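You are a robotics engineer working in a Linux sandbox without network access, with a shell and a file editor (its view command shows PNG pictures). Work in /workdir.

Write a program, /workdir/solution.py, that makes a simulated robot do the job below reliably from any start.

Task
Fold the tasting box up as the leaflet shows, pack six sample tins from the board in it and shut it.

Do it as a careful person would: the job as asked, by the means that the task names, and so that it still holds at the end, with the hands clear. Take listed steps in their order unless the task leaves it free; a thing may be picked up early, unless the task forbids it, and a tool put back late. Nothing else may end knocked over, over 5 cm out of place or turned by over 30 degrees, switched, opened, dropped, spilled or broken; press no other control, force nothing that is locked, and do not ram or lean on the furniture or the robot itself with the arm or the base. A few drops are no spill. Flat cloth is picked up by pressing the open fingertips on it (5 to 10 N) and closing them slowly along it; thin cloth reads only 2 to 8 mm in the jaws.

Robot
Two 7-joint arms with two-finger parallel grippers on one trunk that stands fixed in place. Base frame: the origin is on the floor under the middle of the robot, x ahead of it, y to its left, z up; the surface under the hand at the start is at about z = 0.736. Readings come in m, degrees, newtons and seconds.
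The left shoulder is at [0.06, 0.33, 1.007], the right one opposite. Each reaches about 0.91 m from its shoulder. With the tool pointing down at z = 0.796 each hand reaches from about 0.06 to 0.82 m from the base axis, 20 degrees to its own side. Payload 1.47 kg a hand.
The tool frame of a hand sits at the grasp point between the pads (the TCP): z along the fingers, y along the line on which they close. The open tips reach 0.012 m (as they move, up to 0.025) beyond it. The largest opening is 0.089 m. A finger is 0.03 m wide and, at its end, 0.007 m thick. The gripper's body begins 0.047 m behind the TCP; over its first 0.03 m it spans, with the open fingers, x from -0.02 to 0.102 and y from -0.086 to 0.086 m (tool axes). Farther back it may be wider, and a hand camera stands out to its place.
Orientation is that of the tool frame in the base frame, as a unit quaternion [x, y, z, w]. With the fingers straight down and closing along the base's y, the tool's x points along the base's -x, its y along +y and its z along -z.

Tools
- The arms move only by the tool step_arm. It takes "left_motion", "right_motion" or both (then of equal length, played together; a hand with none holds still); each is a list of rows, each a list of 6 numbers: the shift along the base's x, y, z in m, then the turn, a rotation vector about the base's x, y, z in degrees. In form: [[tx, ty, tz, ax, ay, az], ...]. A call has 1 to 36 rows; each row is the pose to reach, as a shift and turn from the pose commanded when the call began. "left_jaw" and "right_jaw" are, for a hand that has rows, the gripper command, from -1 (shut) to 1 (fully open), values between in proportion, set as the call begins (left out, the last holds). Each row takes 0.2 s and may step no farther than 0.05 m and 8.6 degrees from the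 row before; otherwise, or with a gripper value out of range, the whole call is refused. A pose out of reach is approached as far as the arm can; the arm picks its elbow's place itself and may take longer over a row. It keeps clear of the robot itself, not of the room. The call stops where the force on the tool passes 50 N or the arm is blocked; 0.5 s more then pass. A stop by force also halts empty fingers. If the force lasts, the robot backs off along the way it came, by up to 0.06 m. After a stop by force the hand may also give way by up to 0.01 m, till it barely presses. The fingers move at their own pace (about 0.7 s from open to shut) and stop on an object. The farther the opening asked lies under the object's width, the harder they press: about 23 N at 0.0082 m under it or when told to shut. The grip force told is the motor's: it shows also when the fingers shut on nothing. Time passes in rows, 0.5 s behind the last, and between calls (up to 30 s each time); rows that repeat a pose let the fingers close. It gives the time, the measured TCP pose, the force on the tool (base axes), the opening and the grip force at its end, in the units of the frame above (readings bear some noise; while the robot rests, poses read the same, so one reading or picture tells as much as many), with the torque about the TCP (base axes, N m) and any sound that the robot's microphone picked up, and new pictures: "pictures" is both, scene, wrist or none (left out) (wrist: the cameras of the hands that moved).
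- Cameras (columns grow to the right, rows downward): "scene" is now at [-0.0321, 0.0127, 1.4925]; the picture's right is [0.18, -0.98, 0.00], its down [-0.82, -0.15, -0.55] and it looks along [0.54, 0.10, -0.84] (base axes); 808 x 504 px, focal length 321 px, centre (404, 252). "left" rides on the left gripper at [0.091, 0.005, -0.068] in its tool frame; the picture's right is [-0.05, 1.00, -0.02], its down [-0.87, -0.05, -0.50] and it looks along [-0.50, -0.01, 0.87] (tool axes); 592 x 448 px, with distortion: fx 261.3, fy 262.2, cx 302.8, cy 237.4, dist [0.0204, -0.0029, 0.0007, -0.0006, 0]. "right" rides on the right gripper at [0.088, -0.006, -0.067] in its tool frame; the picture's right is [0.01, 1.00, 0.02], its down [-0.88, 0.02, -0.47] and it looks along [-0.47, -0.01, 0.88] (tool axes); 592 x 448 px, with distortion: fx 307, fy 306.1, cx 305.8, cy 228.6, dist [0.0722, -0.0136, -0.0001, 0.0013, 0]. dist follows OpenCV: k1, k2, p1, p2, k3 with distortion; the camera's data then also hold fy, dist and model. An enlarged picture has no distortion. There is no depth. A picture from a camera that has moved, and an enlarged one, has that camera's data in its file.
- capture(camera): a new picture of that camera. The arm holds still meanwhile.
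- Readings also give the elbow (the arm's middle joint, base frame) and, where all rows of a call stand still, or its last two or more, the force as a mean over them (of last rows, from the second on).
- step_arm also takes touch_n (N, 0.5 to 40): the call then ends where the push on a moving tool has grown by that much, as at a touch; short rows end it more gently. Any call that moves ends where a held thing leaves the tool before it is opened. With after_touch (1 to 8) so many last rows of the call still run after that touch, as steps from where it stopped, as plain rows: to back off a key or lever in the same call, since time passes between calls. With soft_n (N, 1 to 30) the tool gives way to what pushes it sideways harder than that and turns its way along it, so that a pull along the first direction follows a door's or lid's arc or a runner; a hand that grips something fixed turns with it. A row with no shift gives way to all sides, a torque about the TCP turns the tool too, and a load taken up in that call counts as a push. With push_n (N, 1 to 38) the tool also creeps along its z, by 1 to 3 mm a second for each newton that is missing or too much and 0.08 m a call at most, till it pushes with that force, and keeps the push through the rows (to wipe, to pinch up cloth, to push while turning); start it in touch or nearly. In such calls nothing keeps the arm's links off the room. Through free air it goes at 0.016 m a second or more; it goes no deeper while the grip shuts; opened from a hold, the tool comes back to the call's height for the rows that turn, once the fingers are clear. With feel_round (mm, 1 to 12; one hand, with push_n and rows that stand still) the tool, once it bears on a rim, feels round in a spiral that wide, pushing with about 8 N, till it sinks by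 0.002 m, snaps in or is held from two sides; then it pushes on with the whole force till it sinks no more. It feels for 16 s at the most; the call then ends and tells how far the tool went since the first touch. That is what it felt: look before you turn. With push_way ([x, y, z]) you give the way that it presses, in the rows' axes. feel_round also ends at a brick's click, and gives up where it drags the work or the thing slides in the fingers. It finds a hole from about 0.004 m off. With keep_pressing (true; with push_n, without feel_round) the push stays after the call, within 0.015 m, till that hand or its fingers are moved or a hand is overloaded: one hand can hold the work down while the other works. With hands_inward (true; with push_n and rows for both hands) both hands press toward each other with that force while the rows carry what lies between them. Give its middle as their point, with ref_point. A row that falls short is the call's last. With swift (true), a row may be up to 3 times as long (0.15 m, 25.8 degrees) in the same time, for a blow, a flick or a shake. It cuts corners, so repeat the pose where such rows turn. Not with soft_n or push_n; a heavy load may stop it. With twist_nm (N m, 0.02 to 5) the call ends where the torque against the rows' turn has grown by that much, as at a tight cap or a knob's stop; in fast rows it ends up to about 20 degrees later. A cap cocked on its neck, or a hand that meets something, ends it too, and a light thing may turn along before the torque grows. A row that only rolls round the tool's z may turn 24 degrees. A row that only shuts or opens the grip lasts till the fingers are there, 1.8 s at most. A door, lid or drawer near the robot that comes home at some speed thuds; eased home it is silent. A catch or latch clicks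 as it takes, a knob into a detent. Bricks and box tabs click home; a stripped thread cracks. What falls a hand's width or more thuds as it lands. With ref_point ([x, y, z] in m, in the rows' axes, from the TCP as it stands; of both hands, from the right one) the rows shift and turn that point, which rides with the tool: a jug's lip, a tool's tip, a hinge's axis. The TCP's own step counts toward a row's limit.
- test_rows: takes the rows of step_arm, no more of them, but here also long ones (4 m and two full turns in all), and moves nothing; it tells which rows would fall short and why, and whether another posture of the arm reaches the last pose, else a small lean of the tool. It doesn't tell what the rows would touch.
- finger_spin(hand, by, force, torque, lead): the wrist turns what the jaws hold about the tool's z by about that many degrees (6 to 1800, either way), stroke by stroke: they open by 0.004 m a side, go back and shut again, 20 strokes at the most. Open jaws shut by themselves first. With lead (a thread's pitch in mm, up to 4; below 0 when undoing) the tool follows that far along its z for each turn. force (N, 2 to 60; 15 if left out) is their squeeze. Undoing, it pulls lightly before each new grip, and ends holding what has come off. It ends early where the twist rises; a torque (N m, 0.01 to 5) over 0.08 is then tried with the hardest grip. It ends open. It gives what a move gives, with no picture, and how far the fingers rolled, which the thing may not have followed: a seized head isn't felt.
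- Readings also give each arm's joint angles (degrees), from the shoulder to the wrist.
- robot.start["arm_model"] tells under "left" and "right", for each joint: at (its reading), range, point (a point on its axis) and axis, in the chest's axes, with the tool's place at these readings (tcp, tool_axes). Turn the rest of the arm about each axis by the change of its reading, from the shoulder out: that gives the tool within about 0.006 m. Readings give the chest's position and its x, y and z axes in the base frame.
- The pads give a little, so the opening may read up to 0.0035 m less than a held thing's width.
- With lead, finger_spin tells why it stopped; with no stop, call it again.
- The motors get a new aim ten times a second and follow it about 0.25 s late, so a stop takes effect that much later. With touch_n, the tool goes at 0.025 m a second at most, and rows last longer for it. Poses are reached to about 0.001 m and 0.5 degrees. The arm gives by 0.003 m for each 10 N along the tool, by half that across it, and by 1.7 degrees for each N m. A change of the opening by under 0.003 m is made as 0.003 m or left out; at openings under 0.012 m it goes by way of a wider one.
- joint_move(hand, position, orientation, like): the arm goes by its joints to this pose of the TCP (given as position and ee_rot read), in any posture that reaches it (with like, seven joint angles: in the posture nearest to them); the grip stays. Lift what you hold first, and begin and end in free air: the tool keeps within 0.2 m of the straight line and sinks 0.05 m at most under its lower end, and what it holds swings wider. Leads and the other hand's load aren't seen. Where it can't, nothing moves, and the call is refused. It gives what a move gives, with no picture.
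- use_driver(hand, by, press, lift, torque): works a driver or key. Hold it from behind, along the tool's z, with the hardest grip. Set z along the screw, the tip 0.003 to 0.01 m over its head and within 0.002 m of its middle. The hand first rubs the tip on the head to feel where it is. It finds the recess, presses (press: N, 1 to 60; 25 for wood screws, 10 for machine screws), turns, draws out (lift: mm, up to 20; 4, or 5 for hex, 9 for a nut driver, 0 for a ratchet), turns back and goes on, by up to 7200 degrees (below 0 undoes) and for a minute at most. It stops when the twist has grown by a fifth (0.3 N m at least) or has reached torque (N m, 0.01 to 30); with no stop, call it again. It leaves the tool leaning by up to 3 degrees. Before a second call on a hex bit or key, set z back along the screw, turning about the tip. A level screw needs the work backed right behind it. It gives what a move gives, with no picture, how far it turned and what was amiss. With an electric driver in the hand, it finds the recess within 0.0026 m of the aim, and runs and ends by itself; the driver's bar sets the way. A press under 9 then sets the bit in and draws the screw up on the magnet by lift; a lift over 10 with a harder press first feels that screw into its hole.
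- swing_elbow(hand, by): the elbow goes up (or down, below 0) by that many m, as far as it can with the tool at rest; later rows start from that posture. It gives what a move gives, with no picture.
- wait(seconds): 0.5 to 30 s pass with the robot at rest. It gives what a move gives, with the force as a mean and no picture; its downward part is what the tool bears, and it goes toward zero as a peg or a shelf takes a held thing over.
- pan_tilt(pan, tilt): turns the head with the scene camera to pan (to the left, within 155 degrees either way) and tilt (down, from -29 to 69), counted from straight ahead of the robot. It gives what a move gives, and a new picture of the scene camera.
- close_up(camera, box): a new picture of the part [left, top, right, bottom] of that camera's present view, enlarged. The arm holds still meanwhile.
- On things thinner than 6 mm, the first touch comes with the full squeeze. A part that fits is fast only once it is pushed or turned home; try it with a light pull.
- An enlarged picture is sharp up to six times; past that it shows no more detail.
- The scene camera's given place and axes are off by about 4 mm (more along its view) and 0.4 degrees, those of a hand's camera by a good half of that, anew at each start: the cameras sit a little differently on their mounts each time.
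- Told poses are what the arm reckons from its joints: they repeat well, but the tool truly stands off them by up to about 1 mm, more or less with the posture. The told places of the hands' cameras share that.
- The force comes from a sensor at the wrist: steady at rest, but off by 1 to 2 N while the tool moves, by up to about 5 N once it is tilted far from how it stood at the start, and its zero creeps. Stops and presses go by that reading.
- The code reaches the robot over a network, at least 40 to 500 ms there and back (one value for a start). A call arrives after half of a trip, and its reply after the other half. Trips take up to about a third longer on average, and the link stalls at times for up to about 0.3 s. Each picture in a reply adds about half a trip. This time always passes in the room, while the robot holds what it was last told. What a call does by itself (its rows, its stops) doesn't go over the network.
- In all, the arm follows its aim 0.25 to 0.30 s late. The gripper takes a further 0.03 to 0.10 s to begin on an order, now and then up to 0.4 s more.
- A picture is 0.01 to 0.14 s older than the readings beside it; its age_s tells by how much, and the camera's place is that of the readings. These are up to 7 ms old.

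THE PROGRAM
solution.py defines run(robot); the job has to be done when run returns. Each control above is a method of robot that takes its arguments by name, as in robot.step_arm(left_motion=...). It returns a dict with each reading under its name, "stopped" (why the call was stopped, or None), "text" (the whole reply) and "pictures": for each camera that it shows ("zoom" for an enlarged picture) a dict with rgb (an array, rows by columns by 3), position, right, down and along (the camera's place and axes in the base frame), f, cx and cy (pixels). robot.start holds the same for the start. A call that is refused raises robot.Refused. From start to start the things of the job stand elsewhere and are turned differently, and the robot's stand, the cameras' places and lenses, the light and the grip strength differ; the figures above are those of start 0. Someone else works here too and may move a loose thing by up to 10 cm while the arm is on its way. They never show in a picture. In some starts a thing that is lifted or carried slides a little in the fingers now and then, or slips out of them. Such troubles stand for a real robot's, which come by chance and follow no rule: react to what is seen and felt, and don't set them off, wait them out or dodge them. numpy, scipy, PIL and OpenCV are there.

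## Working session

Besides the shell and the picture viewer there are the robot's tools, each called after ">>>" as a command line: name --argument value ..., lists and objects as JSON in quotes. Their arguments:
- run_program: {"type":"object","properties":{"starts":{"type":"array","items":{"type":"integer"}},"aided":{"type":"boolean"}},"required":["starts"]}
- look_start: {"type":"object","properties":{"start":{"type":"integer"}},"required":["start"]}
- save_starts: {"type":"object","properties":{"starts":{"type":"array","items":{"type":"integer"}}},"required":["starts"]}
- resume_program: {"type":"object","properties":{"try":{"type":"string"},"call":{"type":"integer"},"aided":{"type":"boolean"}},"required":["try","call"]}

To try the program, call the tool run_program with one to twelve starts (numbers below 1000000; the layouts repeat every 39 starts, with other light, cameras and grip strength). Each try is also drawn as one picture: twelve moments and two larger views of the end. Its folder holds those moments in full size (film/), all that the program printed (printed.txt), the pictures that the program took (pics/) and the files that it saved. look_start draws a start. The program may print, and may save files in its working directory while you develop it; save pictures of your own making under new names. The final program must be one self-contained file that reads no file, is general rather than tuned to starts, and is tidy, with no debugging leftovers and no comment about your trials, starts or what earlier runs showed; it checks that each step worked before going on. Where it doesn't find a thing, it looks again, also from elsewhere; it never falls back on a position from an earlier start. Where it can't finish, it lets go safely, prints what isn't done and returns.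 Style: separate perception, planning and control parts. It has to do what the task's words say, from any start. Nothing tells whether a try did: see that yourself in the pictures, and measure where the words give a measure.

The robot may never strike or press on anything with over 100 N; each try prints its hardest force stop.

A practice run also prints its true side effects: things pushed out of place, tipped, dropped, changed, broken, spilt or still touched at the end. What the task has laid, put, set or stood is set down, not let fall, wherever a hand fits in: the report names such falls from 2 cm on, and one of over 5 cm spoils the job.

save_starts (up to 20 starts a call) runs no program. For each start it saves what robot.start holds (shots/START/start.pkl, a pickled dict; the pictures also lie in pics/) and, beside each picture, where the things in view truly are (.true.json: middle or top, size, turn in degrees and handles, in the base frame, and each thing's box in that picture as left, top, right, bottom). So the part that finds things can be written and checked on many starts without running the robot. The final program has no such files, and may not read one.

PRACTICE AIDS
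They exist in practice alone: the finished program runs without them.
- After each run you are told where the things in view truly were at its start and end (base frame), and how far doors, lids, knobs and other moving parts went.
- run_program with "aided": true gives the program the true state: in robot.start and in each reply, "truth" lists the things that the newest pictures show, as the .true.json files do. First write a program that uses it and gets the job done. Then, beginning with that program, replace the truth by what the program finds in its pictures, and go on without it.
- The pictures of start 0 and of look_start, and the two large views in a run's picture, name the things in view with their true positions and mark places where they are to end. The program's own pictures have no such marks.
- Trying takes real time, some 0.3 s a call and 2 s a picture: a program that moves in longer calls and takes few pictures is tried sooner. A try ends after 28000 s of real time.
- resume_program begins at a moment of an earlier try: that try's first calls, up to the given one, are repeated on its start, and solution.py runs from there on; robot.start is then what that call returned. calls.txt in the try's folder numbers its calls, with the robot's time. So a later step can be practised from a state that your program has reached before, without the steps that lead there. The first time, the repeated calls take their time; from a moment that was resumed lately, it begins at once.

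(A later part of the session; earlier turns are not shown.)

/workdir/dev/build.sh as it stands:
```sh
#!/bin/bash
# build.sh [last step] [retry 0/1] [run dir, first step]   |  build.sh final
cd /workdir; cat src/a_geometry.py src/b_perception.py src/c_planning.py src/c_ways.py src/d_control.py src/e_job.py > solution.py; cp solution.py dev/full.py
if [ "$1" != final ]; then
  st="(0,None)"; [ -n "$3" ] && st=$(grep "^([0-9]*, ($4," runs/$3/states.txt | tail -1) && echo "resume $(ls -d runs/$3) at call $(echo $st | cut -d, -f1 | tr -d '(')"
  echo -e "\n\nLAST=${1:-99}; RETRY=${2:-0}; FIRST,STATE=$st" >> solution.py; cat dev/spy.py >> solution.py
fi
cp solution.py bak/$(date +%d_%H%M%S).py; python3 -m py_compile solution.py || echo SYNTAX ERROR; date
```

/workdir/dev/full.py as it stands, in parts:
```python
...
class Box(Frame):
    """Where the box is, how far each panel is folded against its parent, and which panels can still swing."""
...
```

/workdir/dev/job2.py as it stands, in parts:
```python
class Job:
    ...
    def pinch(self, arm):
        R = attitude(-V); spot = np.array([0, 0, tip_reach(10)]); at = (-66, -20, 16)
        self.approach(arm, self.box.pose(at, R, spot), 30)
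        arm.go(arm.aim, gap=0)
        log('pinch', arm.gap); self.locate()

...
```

View /workdir/view/a.png

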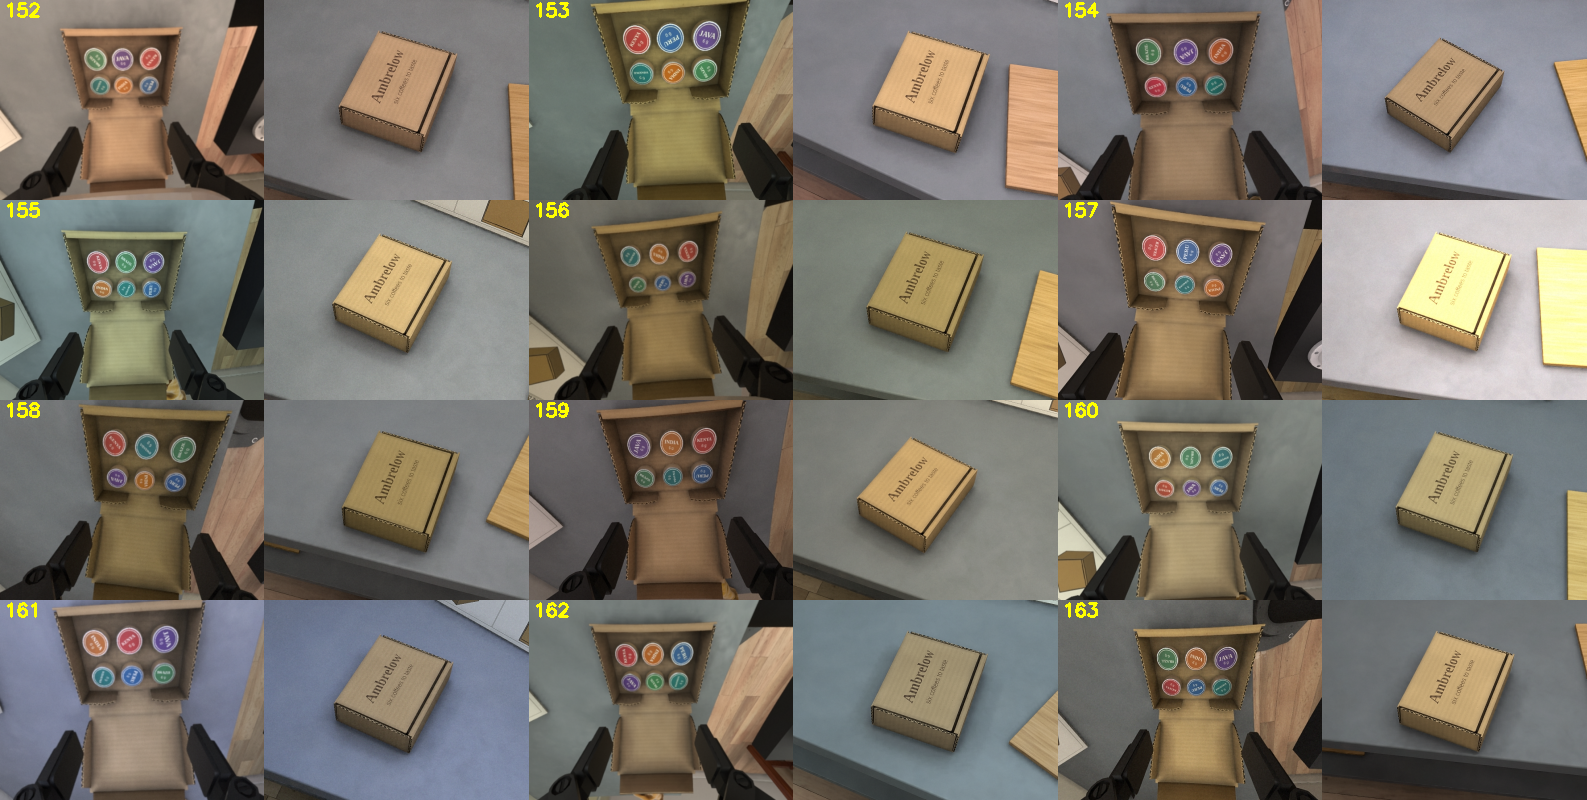

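```bash
cd /workdir && for s in 153 160 152; do echo == $s; awk '{k=substr($4,1,1); if($4=="close_up")k="z"; if($4=="step_arm")k="."; if ($1%20==1) printf " [%d]", $1; printf "%s", k}' runs/092_start$s/calls.txt; echo; done; cat dev/spy.py; cat dev/lg.sh; ls runs | tail -45 | head -25 | tr '\n' ' '
```

```text
== 153
 [1]..jpcz.z...z..cz.z.. [21].z..cz..z........... [41].....czz.wc.wc..wc.w [61]c.z....cz..z........ [81]....cz..z..z.z.....z [101]........zz...z..z.z. [121]....z........zz.z... [141]..z.......z..z.z...z [161]...z...z...z.....z.. [181]..zzz......w........ [201].czzzz..z..zz.z..... [221].z............cz.z.. [241]......cz..z..z.z.... [261]..z.....z.......zz.. [281].z..z.z.....z....... [301]zz.z.....z....zz..z. [321]..z.......z.w...z... [341]...wc.zz.c.....wc.zz [361].c.....z.....c.....z [381].....c.....z.....c.. [401]...z.....c.....z.... [421].c.....z.....wc.zz.z [441]...z.........w...... [461].wz
== 160
 [1]..pcz.z...z..cz.z... [21]z..cz..z............ [41]...czz.wc.wc..wc.wc. [61]z....cz..z..z.z..... [81]z........zz...z..z.z [101].....z........zz.z.. [121]...z.......z..z.z... [141]z...z...z...z.....z. [161]...zzz......w....... [181]..jcz..z..zz.z...... [201]z..........cz.z..... [221]...cz..z..z.z.....z. [241]......zz...z..z.z... [261]..z.......zz.z.....z [281]....zz..z...z....... [301]z.w...z......wc.zz.c [321].....z.....c.....z.. [341]...c.....z.....c.... [361].z.....c.....z.....c [381].....z.....wc.zz.z.. [401].z.........w.......w [421]z
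== 152
 [1]..jpcz.z...z..cz.z.. [21].z..czz.wc.wc..wc.wc [41].z....cz..z..z.z.... [61].z........zz...z..z. [81]z.....z........zz.z. [101]....z.......z..z.z.. [121].z...z...z...z.....z [141]....zzz......w...... [161].z..........cz.z.... [181]....cz..z..z.z.....z [201].......zz...z..z.z.. [221]...z.......zz.z..... [241]z....zz..z...z...... [261].z.w...z.....j.wc.zz [281].c.....z.....c.....z [301].....c.....z.....c.. [321]...z.....c.....z.... [341].c.....z.....wc.zz.z [361]...z.........w...... [381].wz


# ---------------- dev only
import pickle,time,traceback
np.set_printoptions(suppress=True,precision=1,linewidth=170)
SHORT={'left side':'Ls','right side':'Rs','left front ear':'Lfe','right front ear':'Rfe','left back ear':'Lbe','right back ear':'Rbe','front wall':'fw','wall top':'top','inner wall':'in','back wall':'bw','lid':'lid','left lid wing':'Lw','right lid wing':'Rw','lid flap':'tuck'}
def fmt(a): return '['+' '.join('%.1f'%x for x in a)+']'
class Spy:
    def __init__(s,robot):
        s._r=robot; s.truth={}; s.shown={}; s.clock=0; s.Refused=robot.Refused; s.n=FIRST; s.job=None; s.f=open('log.txt','w')
        s.start=robot.start
        if 'left_position' not in s.start: s.start=robot.wait(seconds=0.5); s.n+=1
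        s._take(s.start); globals()['SPY']=s
    def _take(s,r):
        s.clock=r.get('clock',s.clock)
        for t in r.get('truth') or []: s.truth[t['name'].replace('tasting box ','')]=t
        if r.get('pictures'): s.tins=[t for t in r.get('truth') or [] if t['name']=='sample tin']
        return r
    def __getattr__(s,name):
        f=getattr(s._r,name)
        def g(**k):
            r=s._take(f(**k)); s.n+=1
            if name=='joint_move': log('JOINT MOVE',k['hand'],r[k['hand']+'_joint angles'])
            if name in('step_arm','wait'):
                extra=[l for l in r['text'].split('\n') if not l.startswith(('left_','right_','clock','chest','head','left joints','right joints','stops so far'))]
                out=[]
                for n in('left','right'):
                    if n+'_motion' in k or (name=='wait' and s.job.holding) or np.abs(np.subtract(r[n+'_position'],s.shown.get(n,r[n+'_position']))).max()>0.0015:
                        s.shown[n]=r[n+'_position']
                        b=s.job.box; R=Rotation.from_quat(r[n+'_ee_rot']).as_matrix(); gap=r[n+'_finger_gap']*1000
                        out.append('%s%s F%s g%.0f'%(n[0].upper(),fmt(b.local(np.array(r[n+'_position'])*1000+R[:,2]*tip_reach(gap))),fmt(np.array(r[n+'_ft_force'])@b.R),gap))
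                log(' ',*out,('> '+' | '.join(extra)[:200]) if extra else '')
            return r
        return g
def log(*a):
    ch=''
    for n,t in SPY.truth.items():
        if 'now' in t and abs(t['now']-SPY.shown.get(n,0))>0.7: SPY.shown[n]=t['now']; ch+=' %s=%.0f'%(SHORT.get(n,n),t['now'])
    print('%d %.0fs'%(SPY.n,SPY.clock),*a,ch,file=SPY.f,flush=True)
def err(b):
    t=SPY.truth.get('tasting box')
    return '' if not t or b is None else 'err'+fmt([*(b.origin-np.array([*t['centre'][:2],t['foot_top_z'][0]])*1000),wrap(b.yaw-t['yaw']-90)])
def spy_on(cls,name,after):
    f=getattr(cls,name)
    def g(s,*a,**k):
        r=f(s,*a,**k); after(s,r,*a); return r
    setattr(cls,name,g)
FITS=[]
def note_fit(s,r,box,*a):
    log('  fit',fmt([*r[0].origin[:2],r[0].yaw]),'q%.2f'%r[1],err(r[0]))
    FITS.append(dict(n=SPY.n,box=(box.origin,box.yaw,box.folds,box.loose),mount=s.view.mount.copy(),hiders=s.view.hiders,pos=s.view.picture['position'],cx=s.view.picture['cx']))
    pickle.dump(FITS,open('fits.pkl','wb'))
spy_on(Outline,'fit',note_fit)
spy_on(Eyes,'best_fold',lambda s,r,box,c:log('  angle',{n:r.folds[n] for n in list(c)[0]}))
spy_on(Eyes,'calibrate',lambda s,r,*a:log('  calib',err(r[0]),fmt(r[1]),*[fmt(m*[1,1,1,10,10,10]) for m in s.mounts.values()]))
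spy_on(Eyes,'tins',lambda s,r,*a:log('  tins',*[fmt(a[-1].local(t)) for t in r]))
import builtins
def print(*a,**k):
    builtins.print(*a,**k)
    if 'file' not in k: log('SAY',*a)
def run(robot):
    spy=Spy(robot); job=spy.job=Job(spy)
    steps=[s for p in job.steps().values() for s in p]; first=0
    if STATE:
        first,o,yaw,folds,loose,mounts,hold,ERR=(*STATE,[0,0,0.])[:8]; job.box=Box(o,yaw,{**job.box.folds,**folds},loose); job.gaze=job.GAZES[0]
        for m,v in zip(job.eyes.mounts.values(),mounts): m[:]=v
        if hold: job.note_hold(getattr(job,hold[0]),*hold[1:]); job.anchor=job.anchor-np.array(ERR)*(hold[0]=='left')
        job.eyes.table=Table(job.eyes.view('scene'),job.box.level); job.eyes.play=2.5; job.left.correct(np.array(ERR))
    if 'tweak' in globals(): tweak(job)
    try:
        for i,step in list(enumerate(steps))[first:LAST]:
            b=job.box; h=job.holding
            print(repr((SPY.n,(i,b.origin.round(2).tolist(),round(float(b.yaw),2),{k:round(float(v),1) for k,v in b.folds.items() if v},b.loose,[m.round(3).tolist() for m in job.eyes.mounts.values()],h and (h[0].name,*h[1:]),job.left.error.round(2).tolist()))),file=open('states.txt','a'),flush=True)
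            log('STEP',i,step[1].__name__,*[a for a in step[2:] if isinstance(a,int)])
            if RETRY or i<2: job.attempt(*step)
            else: step[1](*step[2:])
        print('done')
    except Exception as e:
        log('FAIL',traceback.format_exc()); print('FAIL',i,repr(e))
    log('END'); print(' '.join('%s=%.0f'%(SHORT.get(n,n),t['now']) for n,t in spy.truth.items() if 'now' in t))
    job.eyes.outline(job.box)
DATA=[]
def note_move(s,r,ways,*a):
    for arm in ways:
        if not r: DATA.append(dict(n=SPY.n,side=arm.side,aim=tuple(arm.aim),pose=tuple(arm.pose),F=arm.force,T=arm._read('wrist_torque'),q=arm._read('joint angles'),elbow=arm._read('elbow'),gap=arm.gap))
    pickle.dump(DATA,open('moves.pkl','wb'))
spy_on(Rig,'move',note_move)

def note_tin(kind):
    def f(s,r,*a):
        b=SPY.job.box
        pickle.dump(dict(kind=kind,views=[(v.picture,v.mount,v.hiders) for v in s.views],known=s.known,args=a[:2],truth=SPY.tins,inside=SPY.job.eyes.table.inside,box=(b.origin,b.yaw)),open('tin_%03d_%s%d.pkl'%(SPY.n,kind,s.views[0].warmth.shape[0]),'wb'))
        if kind=='spot': log('  spot %.2f'%r[0],fmt(b.local(r[1])))
        else:
            t=min(SPY.tins,key=lambda t:apart(np.array(t['centre'])*1000,a[0]),default=None)
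            log('  pose',r and fmt(b.local(r[0]))+fmt(r[1]@b.R),'truth',t and fmt(b.local(np.array(t['centre'])*1000))+str(t['tilt']))
    return f
spy_on(Eyes,'glints',lambda s,r,*a:log('  glints',*['%.2f'%k+fmt(a[-1].local(t)[:2]) for k,t in r])); spy_on(TinFit,'pose',note_tin('pose'))
#!/bin/bash
# lg.sh run first_step last_step : log without free-air lines
awk -v a=${2:-0} -v b=${3:-99} '/STEP/{s=$4} s>=a&&s<=b' /workdir/runs/$1/log.txt | python3 -c "
import sys,re
for l in sys.stdin:
    F=re.findall(r'F\[([^]]*)\]',l)
    if len(l.split())<3 or l.startswith((chr(32),chr(60))): continue
    if F and all(abs(float(x))<1.5 for x in F[0].split()) and (len(F)==1) and '=' not in l and '>' not in l: continue
    print(re.sub(r' +',' ',l.rstrip())[:190])"
085_start121 085_start122 085_start123 085_start124 085_start125 085_start143 085_start148 085_start150 086_start126 086_start129 086_start130 086_start132 086_start133 086_start134 086_start135 086_start136 086_start137 086_start139 087_start139 088_start139 089_start139 090_start139 091_start129 091_start139 091_start140 
```

```bash
cd /workdir && ls pics | head; ls start0/pics; find runs -name "*zoom*.png" | sort | head -5; cat dev/ed.py; cat dev/mos.py
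```

```text
000_left.json
000_left.png
000_right.json
000_right.png
000_scene.json
000_scene.png
runs/004_start2/pics/002_zoom.png
runs/004_start2/pics/003_zoom.png
runs/004_start2/pics/004_zoom.png
runs/004_start2/pics/005_zoom.png
runs/004_start2/pics/006_zoom.png
import glob
def sub(old,new,count=1):
    hits=[f for f in glob.glob('/workdir/src/*.py') if old in open(f).read()]
    assert len(hits)==1,(hits,old)
    s=open(hits[0]).read(); assert s.count(old)==count,(s.count(old),old)
    open(hits[0],'w').write(s.replace(old,new))
def between(first,after,new):
    """replace from the start of `first` up to the start of `after`"""
    hits=[f for f in glob.glob('/workdir/src/*.py') if first in open(f).read()]
    assert len(hits)==1,(hits,first)
    s=open(hits[0]).read(); assert s.count(first)==1,first
    i=s.index(first); j=s.index(after,i+1) if after else len(s)
    open(hits[0],'w').write(s[:i]+new+s[j:])
import sys,cv2,numpy as np,glob
# usage: mos.py cols scale files...
cols=int(sys.argv[1]); sc=float(sys.argv[2]); ims=[]
for f in sys.argv[3:]:
    im=cv2.imread(f); im=cv2.resize(im,None,fx=sc,fy=sc,interpolation=cv2.INTER_AREA if sc<1 else cv2.INTER_CUBIC)
    cv2.putText(im,f.split('/')[-1][:-4],(4,14),0,0.5,(0,255,255),1); ims.append(im)
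H=max(i.shape[0] for i in ims); W=max(i.shape[1] for i in ims); rows=-(-len(ims)//cols)
o=np.zeros((rows*H,cols*W,3),np.uint8)
for k,i in enumerate(ims): o[k//cols*H:k//cols*H+i.shape[0],k%cols*W:k%cols*W+i.shape[1]]=i
cv2.imwrite('/workdir/view/a.png',o)
```

```bash
cd /workdir && tail -30 runs/090_start139/log.txt | cut -c1-170; echo; tail -32 runs/089_start139/log.txt | cut -c1-170; python3 dev/mos.py 3 0.6 runs/004_start2/pics/00[2-7]_zoom.png
```

```text
186 374s   fit [439.3 300.5 72.1] q1.00 err[-0.7 -0.5 0.2 0.1]  in=109 fw=90 top=70 Lbe=84 Rbe=84 Rfe=90 Ls=90 Rs=90
187 374s   fit [439.2 300.4 72.1] q1.00 err[-0.8 -0.6 0.2 0.1] 
188 378s   R[-67.4 9.9 7.1] F[0.1 -0.6 0.2] g32  
189 379s   R[-67.8 9.5 80.2] F[0.2 -0.5 -0.2] g32  
190 381s   R[-240.0 -98.5 131.0] F[-0.0 -0.5 0.2] g32  
190 381s STEP 10 lock_front_wall 
191 381s   angle {'front wall': 90, 'rim': 90, 'inner wall': 90} 
192 384s   R[-67.5 8.3 81.1] F[0.2 -0.7 0.2] g32  
193 384s   fit [439.2 300.5 72.1] q1.00 err[-0.8 -0.5 0.2 0.1] 
194 388s   R[-65.6 11.1 14.5] F[0.2 -0.6 0.4] g32  
195 390s   R[-70.9 11.2 14.1] F[10.1 -2.0 -3.4] g22  
196 393s   R[-66.0 11.6 3.9] F[-0.0 -0.6 0.3] g20  
197 396s   R[-73.3 11.4 13.3] F[13.9 -2.6 -4.6] g22   in=110 top=70
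198 400s   R[-66.3 10.9 4.0] F[0.2 -0.6 0.1] g20 > heard: click, click  in=98 top=81
199 401s   R[-67.4 11.5 5.8] F[0.1 -0.6 0.1] g32  
200 402s   R[-67.5 11.4 64.4] F[0.1 -0.6 0.0] g32  
201 404s   R[-62.1 9.9 65.6] F[0.2 -0.6 0.2] g0  
202 404s   fit [438.8 299.7 72.0] q1.00 err[-1.2 -0.3 0.2 0.0] 
203 405s   R[-61.7 10.0 56.8] F[0.2 -0.6 0.2] g0  
204 408s   R[-60.6 9.8 51.9] F[-3.6 0.8 10.1] g0   fw=91
205 409s   R[-60.4 9.8 51.4] F[-6.2 1.2 14.2] g0   in=95 top=84
206 410s   R[-60.1 9.9 50.9] F[-7.9 1.5 17.1] g0   in=90 top=89 Rfe=91
207 412s   R[-59.8 9.7 50.2] F[-8.6 1.1 20.5] g0   in=86 top=93
208 414s   R[-58.8 9.5 50.1] F[-9.6 1.3 23.1] g0  
208 414s SAY done 
208 414s END 
208 414s SAY in=85 fw=91 top=94 bw=0 Lbe=84 Rbe=84 Rfe=91 Ls=90 Rs=90 lid=-0 

188 377s   R[-69.4 9.4 11.0] F[0.7 -1.0 0.7] g20  
188 377s WIPE -66 
189 379s   R[-65.9 9.5 13.9] F[-0.1 -0.6 0.2] g20  
190 380s   R[-71.4 9.6 14.5] F[11.2 -2.4 -3.6] g22  
191 382s   R[-71.4 9.9 9.9] F[5.7 -0.7 3.7] g21 > heard: click, click  in=100 top=80
192 384s   R[-66.5 10.0 5.1] F[0.1 -0.6 0.2] g20   in=99
192 384s WIPE -70 
193 385s   R[-66.3 10.0 13.7] F[0.2 -0.7 0.0] g20  
194 387s   R[-74.2 10.2 14.3] F[14.3 -2.4 -4.6] g23   in=100
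195 389s   R[-73.8 10.0 13.1] F[8.8 -0.9 5.4] g22  
196 391s   R[-65.8 10.1 5.8] F[0.2 -0.8 0.3] g20   in=98 top=82
196 391s WIPE -74 
197 393s   R[-66.4 9.4 13.9] F[0.0 -0.7 0.1] g20  
198 395s   R[-77.6 10.2 13.2] F[18.4 -2.3 -7.0] g24   in=99
199 397s   R[-76.9 10.2 13.2] F[9.9 -0.5 6.0] g22  
200 399s   R[-66.0 9.3 5.6] F[0.2 -0.6 0.1] g20   in=97 top=82
201 401s   R[-68.0 9.6 6.6] F[0.2 -0.4 0.1] g32  
202 402s   R[-68.4 9.9 65.3] F[-0.0 -0.5 0.5] g32  
203 404s   R[-61.8 9.5 66.1] F[0.0 -0.4 0.0] g0  
204 404s   fit [437.1 295.8 71.9] q1.00 err[-0.9 -0.2 0.2 -0.1] 
205 406s   R[-61.8 10.3 55.5] F[0.2 -0.7 0.2] g0  
206 409s   R[-60.8 10.3 51.7] F[-4.5 1.2 11.8] g0   fw=91
207 410s   R[-61.6 10.1 65.9] F[0.4 -0.3 -0.2] g0   fw=89
208 411s   R[-61.9 10.5 65.4] F[0.2 -0.7 0.2] g0  
209 411s   fit [437.1 295.8 71.8] q1.00 err[-0.9 -0.2 0.2 -0.2] 
210 413s   R[-62.1 9.3 56.4] F[0.0 -0.7 0.0] g0  
211 417s   R[-60.6 9.2 50.9] F[-8.2 1.1 19.6] g0   in=89 fw=91 top=90 Rfe=91
212 418s   R[-62.2 9.7 60.1] F[0.2 -0.3 0.2] g0   fw=89 Rfe=90
213 422s   L[40.3 -0.4 4.2] F[-5.6 0.7 34.4] g0 R[-62.4 9.7 59.6] F[0.1 -0.5 0.0] g0  
213 422s SAY done 
213 422s END 
213 422s SAY in=89 fw=89 top=90 bw=0 Lbe=84 Rbe=84 Rfe=90 Ls=90 Rs=90 
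```

View /workdir/view/a.png

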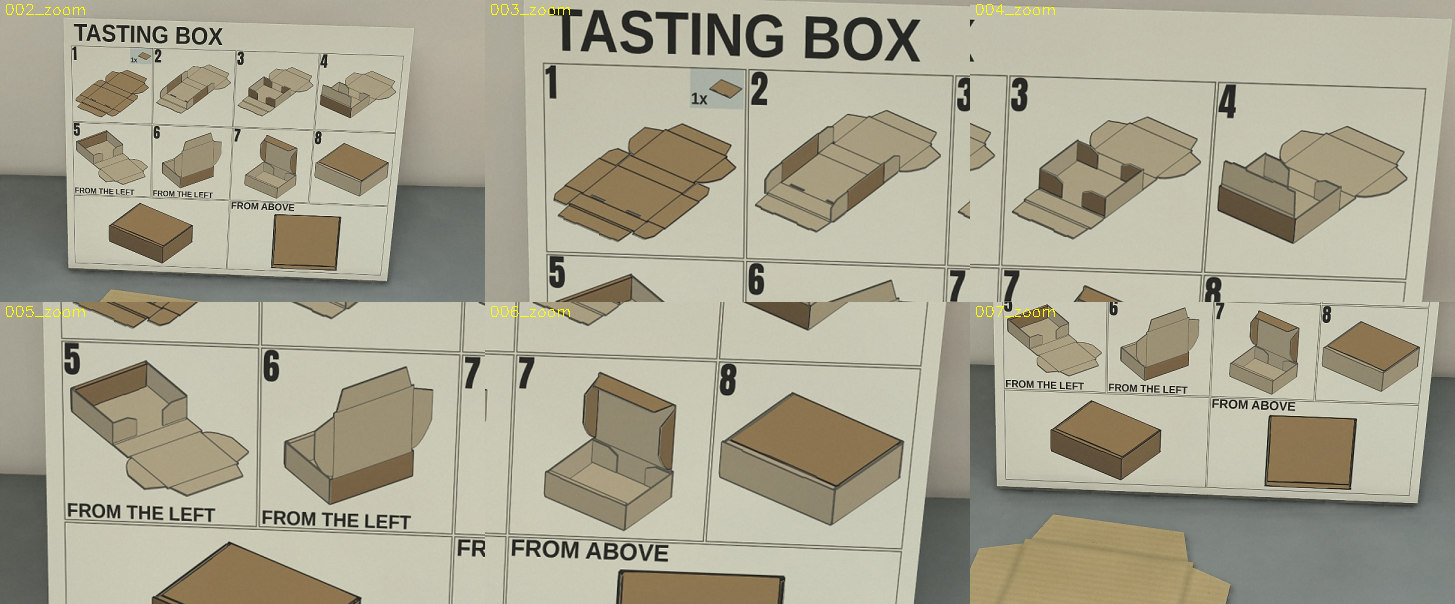

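```bash
cd /workdir && cp -r src bak/src_091
python3 - <<'E'
s=open('dev/spy.py').read()
s=s.replace("if n+'_motion' in k or (name=='wait' and s.job.holding) or","if n+'_motion' in k or (name=='wait' and s.job.holding) or np.linalg.norm(r[n+'_ft_force'])>36.5 or")
open('dev/spy.py','w').write(s)
E
dev/build.sh 12 1
```

```text
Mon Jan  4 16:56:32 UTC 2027
```

>>> run_program --starts '[153,160]' --aided true

```text
start 153: the program ran to its end; ended at 390 s after 224 calls; force stops 0; side effects: none; picture: runs/093_start153/film.png
truly, at the start (base frame, m): tasting box middle [0.556, 0.15, 0.747], turned 36.0 degrees; sample tin middle [0.608, -0.077, 0.766], turned 172.0 degrees; tasting box inside top [0.555, 0.151, 0.748], turned 36.0 degrees; sample tin middle [0.447, -0.124, 0.766], turned 41.0 degrees; sample tin middle [0.465, -0.177, 0.766], turned 19.0 degrees; sample tin middle [0.513, -0.109, 0.766], turned -53.0 degrees; sample tin middle [0.598, -0.172, 0.766], turned -127.0 degrees; sample tin middle [0.537, -0.168, 0.766], turned 160.0 degrees; tasting box left back ear middle [0.412, 0.159, 0.747], turned to 0.0 degrees (shut 90.0, open 0.0); tasting box back wall middle [0.501, 0.225, 0.747], turned to -0.0 degrees (shut 90.0, open 0.0); tasting box left lid wing middle [0.366, 0.239, 0.747], turned to 0.0 degrees (shut 90.0, open 0.0); tasting box left side middle [0.467, 0.084, 0.747], turned to 0.0 degrees (shut 90.0, open 0.0); tasting box lid middle [0.449, 0.296, 0.747], turned to -0.0 degrees (shut 90.0, open 0.0); board middle [0.53, -0.143, 0.75], turned -83.0 degrees; burr spring middle [0.483, -0.452, 0.751], turned -114.0 degrees; tasting box left front ear middle [0.524, 0.008, 0.747], turned to -0.0 degrees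 (shut 90.0, open 0.0)
truly, at the end (base frame, m): tasting box middle [0.529, 0.078, 0.747], turned -5.0 degrees; sample tin middle [0.608, -0.077, 0.766], turned 172.0 degrees; tasting box inside top [0.529, 0.079, 0.748], turned -5.0 degrees; sample tin middle [0.447, -0.124, 0.766], turned 41.0 degrees; sample tin middle [0.465, -0.177, 0.766], turned 19.0 degrees; sample tin middle [0.513, -0.109, 0.766], turned -53.0 degrees; sample tin middle [0.598, -0.172, 0.766], turned -127.0 degrees; sample tin middle [0.537, -0.168, 0.766], turned 160.0 degrees; burr spring middle [0.483, -0.452, 0.751], turned -114.0 degrees; napkin middle [0.641, 0.651, 0.764], its own corners [[0.64, 0.648, 0.746], [0.671, 0.563, 0.76], [0.704, 0.62, 0.746], [0.577, 0.773, 0.776]], 25% lying open; cone burr middle [0.625, -0.525, 0.758], turned -50.0 degrees; ring burr middle [0.533, -0.559, 0.754], turned -124.0 degrees; tasting box lid flap middle [0.552, 0.341, 0.747], turned to 0.0 degrees (shut 90.0, open 0.0); copper hopper middle [0.739, -0.555, 0.763], turned -119.0 degrees; board middle [0.53, -0.143, 0.75], turned -83.0 degrees; tasting box lid middle [0.545, 0.258, 0.747], turned to 0.1 degrees (shut 90.0, open 0.0)
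truly, parts that move: tasting box left back ear turns from 90 (shut) to 0 (open) degrees: 0 at the start, -73.2 to 83.3 on the way, 83.2 at the end; tasting box back wall turns from 90 (shut) to 0 (open) degrees: -0 at the start, -0 to -0 on the way, 0 at the end; tasting box left lid wing turns from 90 (shut) to 0 (open) degrees: 0 at the start, 0 to 0.1 on the way, 0.1 at the end; tasting box left side turns from 90 (shut) to 0 (open) degrees: 0 at the start, 0 to 159.2 on the way, 90.4 at the end; tasting box lid turns from 90 (shut) to 0 (open) degrees: -0 at the start, -0 to 0.1 on the way, 0.1 at the end; tasting box left front ear turns from 90 (shut) to 0 (open) degrees: -0 at the start, -73.2 to 90.9 on the way, 89.6 at the end; tasting box right lid wing turns from 90 (shut) to 0 (open) degrees: 0 at the start, 0 to 0 on the way, 0 at the end; tasting box lid flap turns from 90 (shut) to 0 (open) degrees: 0 at the start, 0 to 0 on the way, 0 at the end
done
Lbe=83 bw=0 Lw=0 Ls=90 lid=0 Lfe=90 Rw=0 tuck=0 Rbe=83 fw=89 Rs=90 top=92 Rfe=90 in=88

start 160: the program ran to its end; ended at 358 s after 207 calls; force stops 0; side effects: none; picture: runs/093_start160/film.png
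truly, at the start (base frame, m): tasting box middle [0.473, 0.15, 0.75], turned 50.0 degrees; sample tin middle [0.518, -0.18, 0.768], turned 18.0 degrees; tasting box inside top [0.471, 0.151, 0.752], turned 50.0 degrees; sample tin middle [0.43, -0.165, 0.768], turned -145.0 degrees; sample tin middle [0.504, -0.074, 0.768], turned -15.0 degrees; sample tin middle [0.409, -0.105, 0.768], turned -137.0 degrees; sample tin middle [0.356, -0.183, 0.768], turned 79.0 degrees; sample tin middle [0.345, -0.097, 0.768], turned -23.0 degrees; tasting box front wall middle [0.544, 0.09, 0.75], turned to -0.0 degrees (shut 90.0, open 0.0); tasting box wall top middle [0.565, 0.072, 0.75], turned to -0.0 degrees (shut 90.0, open 0.0); tasting box inner wall middle [0.586, 0.055, 0.75], turned to 0.0 degrees (shut 90.0, open 0.0); tasting box left front ear middle [0.475, 0.004, 0.75], turned to -0.0 degrees (shut 90.0, open 0.0); tasting box left side middle [0.402, 0.065, 0.75], turned to 0.0 degrees (shut 90.0, open 0.0); tasting box right front ear middle [0.616, 0.174, 0.75], turned to -0.0 degrees (shut 90.0, open 0.0); tasting box right side middle [0.543, 0.235, 0.75], turned to 0.0 degrees (shut 90.0, open 0.0); board middle [0.432, -0.145, 0.753], turned -81.0 degrees
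truly, at the end (base frame, m): tasting box middle [0.464, 0.131, 0.75], turned -4.0 degrees; sample tin middle [0.518, -0.18, 0.768], turned 18.0 degrees; tasting box inside top [0.464, 0.132, 0.752], turned -4.0 degrees; sample tin middle [0.43, -0.165, 0.768], turned -145.0 degrees; sample tin middle [0.504, -0.074, 0.768], turned -15.0 degrees; sample tin middle [0.409, -0.105, 0.768], turned -137.0 degrees; sample tin middle [0.356, -0.183, 0.768], turned 79.0 degrees; sample tin middle [0.345, -0.097, 0.768], turned -23.0 degrees; burr spring middle [0.505, -0.426, 0.755], turned -33.0 degrees; ring burr middle [0.507, -0.51, 0.758], turned -116.0 degrees; tasting box lid flap middle [0.485, 0.395, 0.75], turned to 0.0 degrees (shut 90.0, open 0.0); cone burr middle [0.654, -0.541, 0.762], turned -78.0 degrees; copper hopper middle [0.768, -0.476, 0.767], turned -126.0 degrees; tasting box right lid wing middle [0.578, 0.307, 0.75], turned to 0.0 degrees (shut 90.0, open 0.0); tasting box lid middle [0.478, 0.311, 0.75], turned to 0.1 degrees (shut 90.0, open 0.0); napkin middle [0.336, 0.672, 0.768], its own corners [[0.336, 0.67, 0.749], [0.389, 0.596, 0.764], [0.405, 0.66, 0.749], [0.241, 0.772, 0.779]], 25% lying open
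truly, parts that move: tasting box front wall turns from 90 (shut) to 0 (open) degrees: -0 at the start, -0 to 90.6 on the way, 89.4 at the end; tasting box wall top turns from 90 (shut) to 0 (open) degrees: -0 at the start, -0.1 to 98.3 on the way, 91.3 at the end; tasting box inner wall turns from 90 (shut) to 0 (open) degrees: 0 at the start, -1.1 to 109.2 on the way, 87.8 at the end; tasting box left front ear turns from 90 (shut) to 0 (open) degrees: -0 at the start, -74.3 to 91.9 on the way, 89.6 at the end; tasting box left side turns from 90 (shut) to 0 (open) degrees: 0 at the start, 0 to 159.6 on the way, 90.4 at the end; tasting box right front ear turns from 90 (shut) to 0 (open) degrees: -0 at the start, -74.7 to 91.8 on the way, 89.6 at the end; tasting box right side turns from 90 (shut) to 0 (open) degrees: 0 at the start, 0 to 159.7 on the way, 90.4 at the end; tasting box right lid wing turns from 90 (shut) to 0 (open) degrees: 0 at the start, 0 to 0 on the way, 0 at the end
done
fw=89 top=91 in=88 Lfe=90 Ls=90 Rfe=90 Rs=90 Rw=0 Rbe=84 bw=0 tuck=0 lid=0 Lw=0 Lbe=83
```

```bash
cd /workdir && for s in 153 160; do echo == $s; dev/lg.sh 093_start$s 10 10 | tail -24; done; sed -n 188,203p runs/092_start153/calls.txt | tr '\n' ';'; echo; sed -n 170,184p runs/092_start160/calls.txt | tr '\n' ';'; echo; grep -h "bw=" runs/08[0-3]*/log.txt runs/068*/log.txt 2>/dev/null | grep "angle" | cut -c1-110 | head -14
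```

```text
== 153
182 318s STEP 10 lock_front_wall
183 318s angle {'front wall': 41, 'rim': 6, 'inner wall': 15}
184 318s fit [521.8 171.6 57.6] q1.00 err[-0.2 -0.4 -0.2 -0.4]
186 327s R[-61.0 9.8 33.3] F[0.5 -0.3 6.6] g35 Lfe=91 fw=88 top=94 Rfe=91 in=16
187 329s R[-61.5 9.9 31.6] F[1.2 -0.4 9.0] g35 top=98 in=16
188 330s R[-61.6 9.9 30.3] F[0.0 -0.2 11.4] g36 in=20
189 332s R[-61.9 9.7 29.2] F[-0.1 0.1 12.3] g36 in=23
190 335s R[-50.8 10.6 7.3] F[2.8 0.4 2.3] g40 Lfe=90 Rfe=90 in=42
191 340s L[40.3 -0.3 4.4] F[0.1 1.9 33.3] g0 R[-51.1 10.5 7.0] F[2.8 0.3 2.1] g40
192 342s R[-65.3 10.4 4.7] F[3.3 0.4 0.4] g9 fw=90 top=71 in=109
193 343s R[-69.9 10.0 11.3] F[2.5 -0.7 0.0] g20 top=78 in=100
194 345s R[-73.1 10.5 13.9] F[13.9 -0.5 -6.0] g22 > heard: click, click top=80
195 350s R[-67.7 10.5 5.3] F[0.4 0.3 0.2] g20 top=82 in=97
199 354s fit [521.8 170.8 57.6] q1.00 err[-0.2 -0.2 -0.2 -0.4]
201 357s R[-60.9 10.6 51.5] F[-4.4 1.5 11.3] g0 top=83 in=96
202 359s R[-60.6 10.6 51.0] F[-6.0 1.9 14.3] g0 top=87 in=92
203 360s R[-60.3 10.4 50.5] F[-7.4 1.7 18.2] g0 Lfe=91 fw=91 top=93 Rfe=91 in=86
== 160
164 284s STEP 10 lock_front_wall
165 284s angle {'front wall': 41, 'rim': 6, 'inner wall': 15}
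166 284s fit [465.9 182.8 92.6] q1.00 err[-1.1 -1.2 -1.1 -0.4]
168 292s R[-59.7 9.6 33.2] F[1.4 1.6 7.2] g35 fw=90 top=97 in=10 Lfe=92 Rfe=92
169 294s R[-60.2 9.4 32.1] F[3.1 0.9 10.1] g36 top=98 in=12 Lfe=91 Rfe=90
170 296s R[-60.4 9.2 30.1] F[4.0 1.3 12.2] g36 in=17 Lfe=90 Rfe=90
171 297s R[-61.2 9.3 30.0] F[7.4 -2.2 10.7] g36 in=19
172 301s R[-50.3 10.2 6.4] F[2.7 -1.3 0.5] g39 fw=89 in=42
173 306s L[40.0 -0.8 5.0] F[0.3 1.4 33.8] g0 R[-50.7 10.3 6.3] F[1.7 0.4 -0.1] g39 in=42
174 308s R[-65.1 9.9 5.5] F[-1.0 1.7 0.0] g9 fw=90 top=71 in=109
175 310s R[-69.7 9.1 11.6] F[0.8 -0.8 0.1] g20 top=79 in=100
176 312s R[-71.8 10.4 15.3] F[9.8 -2.9 -2.4] g22 > heard: click, click top=81
177 315s R[-66.7 9.6 5.5] F[-0.1 -0.4 -0.3] g20 top=81 in=98
181 319s fit [466.3 182.5 92.6] q1.00 err[-0.7 -0.5 -1.1 -0.4]
183 322s R[-60.8 9.0 51.4] F[-2.6 3.9 12.2] g0 top=82 in=97
184 324s R[-60.7 9.0 51.0] F[-2.8 3.5 14.6] g0 top=86 in=93
185 325s R[-60.4 9.1 50.6] F[-4.6 5.7 19.6] g0 top=92 in=87
188 326.7 s step_arm;189 328.2 s step_arm;190 329.7 s step_arm;191 332.6 s step_arm;192 338.3 s wait;193 340.9 s step_arm;194 341.8 s step_arm;195 345.4 s step_arm;196 346.4 s step_arm;197 347.7 s step_arm;198 348.8 s step_arm;199 351.6 s step_arm;200 352.8 s step_arm;201 356.2 s step_arm;202 356.4 s capture;203 356.9 s close_up;
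170 298.8 s step_arm;171 300.3 s step_arm;172 303.5 s step_arm;173 309.1 s wait;174 311.9 s step_arm;175 312.8 s step_arm;176 316.4 s step_arm;177 317.6 s step_arm;178 318.9 s step_arm;179 320.0 s step_arm;180 322.8 s step_arm;181 323.9 s step_arm;182 326.4 s step_arm;183 328.8 s joint_move;184 329.0 s capture;
```

```bash
cd /workdir && sed -n 191,195p runs/093_start153/calls.txt | tr '\n' ';'; echo; sed -n 173,177p runs/093_start160/calls.txt | tr '\n' ';'; echo; for r in $(ls -d runs/068_* | head -3); do echo $r; dev/lg.sh $(basename $r) 15 15 | cut -c1-130; done; grep "^([0-9]*, (1[12]," runs/093_start153/states.txt | cut -c1-420; cat dev/rs.py | head -30
```

```text
191 340.4 s wait;192 342.3 s step_arm;193 343.4 s step_arm;194 345.2 s step_arm;195 349.9 s step_arm;
173 306.5 s wait;174 308.4 s step_arm;175 309.6 s step_arm;176 311.5 s step_arm;177 315.4 s step_arm;
runs/068_start0
284 500s STEP 15 raise_back_wall
287 505s fit [484.6 133.3 85.2] q1.00 err[-0.4 0.3 0.1 0.2]
289 509s R[-65.8 -35.1 14.9] F[0.1 -0.4 0.5] g10 top=85 in=96
291 511s fit [484.5 133.2 85.1] q1.00 err[-0.5 -0.8 0.1 0.1]
293 516s L[177.6 80.3 20.9] F[0.3 -0.4 0.3] g3 Lw=94
295 524s L[156.0 80.2 69.9] F[0.4 -0.6 0.2] g24 Lw=92
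299 528s fit [484.2 133.3 85.1] q1.00 err[0.2 -0.7 0.1 0.1]
300 533s L[52.2 0.6 154.0] F[1.4 -0.6 0.4] g0 Rs=90 fw=90 lid=9
301 537s L[52.4 0.8 154.0] F[1.4 -0.2 0.3] g0 R[-65.6 -35.4 14.8] F[-1.0 -0.2 0.5] g10
302 541s L[262.2 0.4 32.8] F[0.4 -0.6 0.3] g0 fw=90 lid=1
304 544s L[342.8 -10.5 129.8] F[0.1 -0.1 0.1] g0 Rbe=86
305 544s angle {'back wall': 45}
306 545s R[-65.7 -35.3 15.0] F[0.0 -0.1 -0.1] g30 in=94
runs/068_start10
260 480s STEP 15 raise_back_wall
263 485s fit [481.6 147.9 77.5] q0.99 err[0.6 -0.1 -0.7 -0.5]
265 489s R[-66.7 -35.2 15.6] F[0.3 -0.3 -0.5] g10 in=94
267 491s fit [481.5 147.3 77.4] q1.00 err[1.5 0.3 -0.7 -0.6]
269 496s L[176.6 80.8 20.3] F[0.0 0.7 -0.5] g3 Lw=94
270 503s L[155.2 80.2 69.9] F[1.0 1.6 0.4] g3
271 504s L[154.9 80.3 69.5] F[0.1 0.5 -0.4] g24 Lw=93
275 508s fit [482.1 147.1 77.3] q0.99 err[1.1 -0.9 -0.7 0.3]
276 513s L[51.2 -0.5 154.3] F[1.6 0.3 -0.8] g0 lid=10
277 518s L[51.5 -0.4 154.2] F[1.5 0.2 -0.5] g0 R[-66.0 -35.4 15.6] F[-0.8 0.2 -0.7] g10
278 522s L[261.8 -0.6 33.8] F[0.1 0.2 -0.5] g0 lid=0
280 524s L[340.5 34.3 130.1] F[0.6 0.0 -0.2] g0 Rbe=86 Ls=89
281 524s angle {'back wall': 40}
282 526s R[-66.0 -35.3 15.9] F[-0.2 0.1 -0.4] g30 in=93
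runs/068_start12
(203, (11, [521.83, 170.76, 744.84], 57.58, {'front wall': 90.0, 'rim': 90.0, 'inner wall': 90.0, 'left side': 90.0, 'left front ear': 90.0, 'left back ear': 88.0, 'right side': 90.0, 'right front ear': 90.0, 'right back ear': 83.0}, ['left back ear', 'right back ear'], [[-0.379, 0.671, -0.735, 0.025, -0.057, -0.171], [0.007, -0.431, -0.135, 0.055, -0.059, -0.025], [0.779, -1.707, 0.671, 0.093, 0.067, 0.007]], ('left
import sys,glob,json,ast
sys.path.insert(0,'dev')
from full import *
from PIL import Image
np.set_printoptions(suppress=True,precision=2,linewidth=170)
for d in sorted(glob.glob('runs/066_*')+glob.glob('runs/068_*')+glob.glob('runs/07*')):
    src=d if glob.glob(d+'/states.txt') else 'runs/068_start0'
    st=[ast.literal_eval(l) for l in open(src+'/states.txt')]
    if st[-1][1][0]<16: continue
    s=st[-1][1]; box=Box(s[1],s[2]); n=0
    for f in sorted(glob.glob(d+'/pics/*_zoom.json')):
        pic=json.load(open(f))
        if not 560<pic['f']<720 or int(f.split('/')[-1][:3])<280: continue
        pic['rgb']=np.array(Image.open(f[:-4]+'png').convert('RGB')); v=View(pic,np.array(s[5][0]))
        level=box.level+31; out=[]
        g=Grid(*TIN_AREA,8); ref=np.nanmedian(v.at(v.white,g.points,level))
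        for r in find_rings(v,*TIN_AREA,level):
            c=np.array([(cos(a),sin(a)) for a in range(0,360,20)])
            w=np.array([v.at(v.white,r+k*c,level) for k in (15,16.5,18)]).max(0)-ref
            a,b=np.percentile(w,[15,85]); out.append('%.2f/%.2f'%(a,b-a))
        print(f[5:-10],*out); n+=1
        if n>3: break
```

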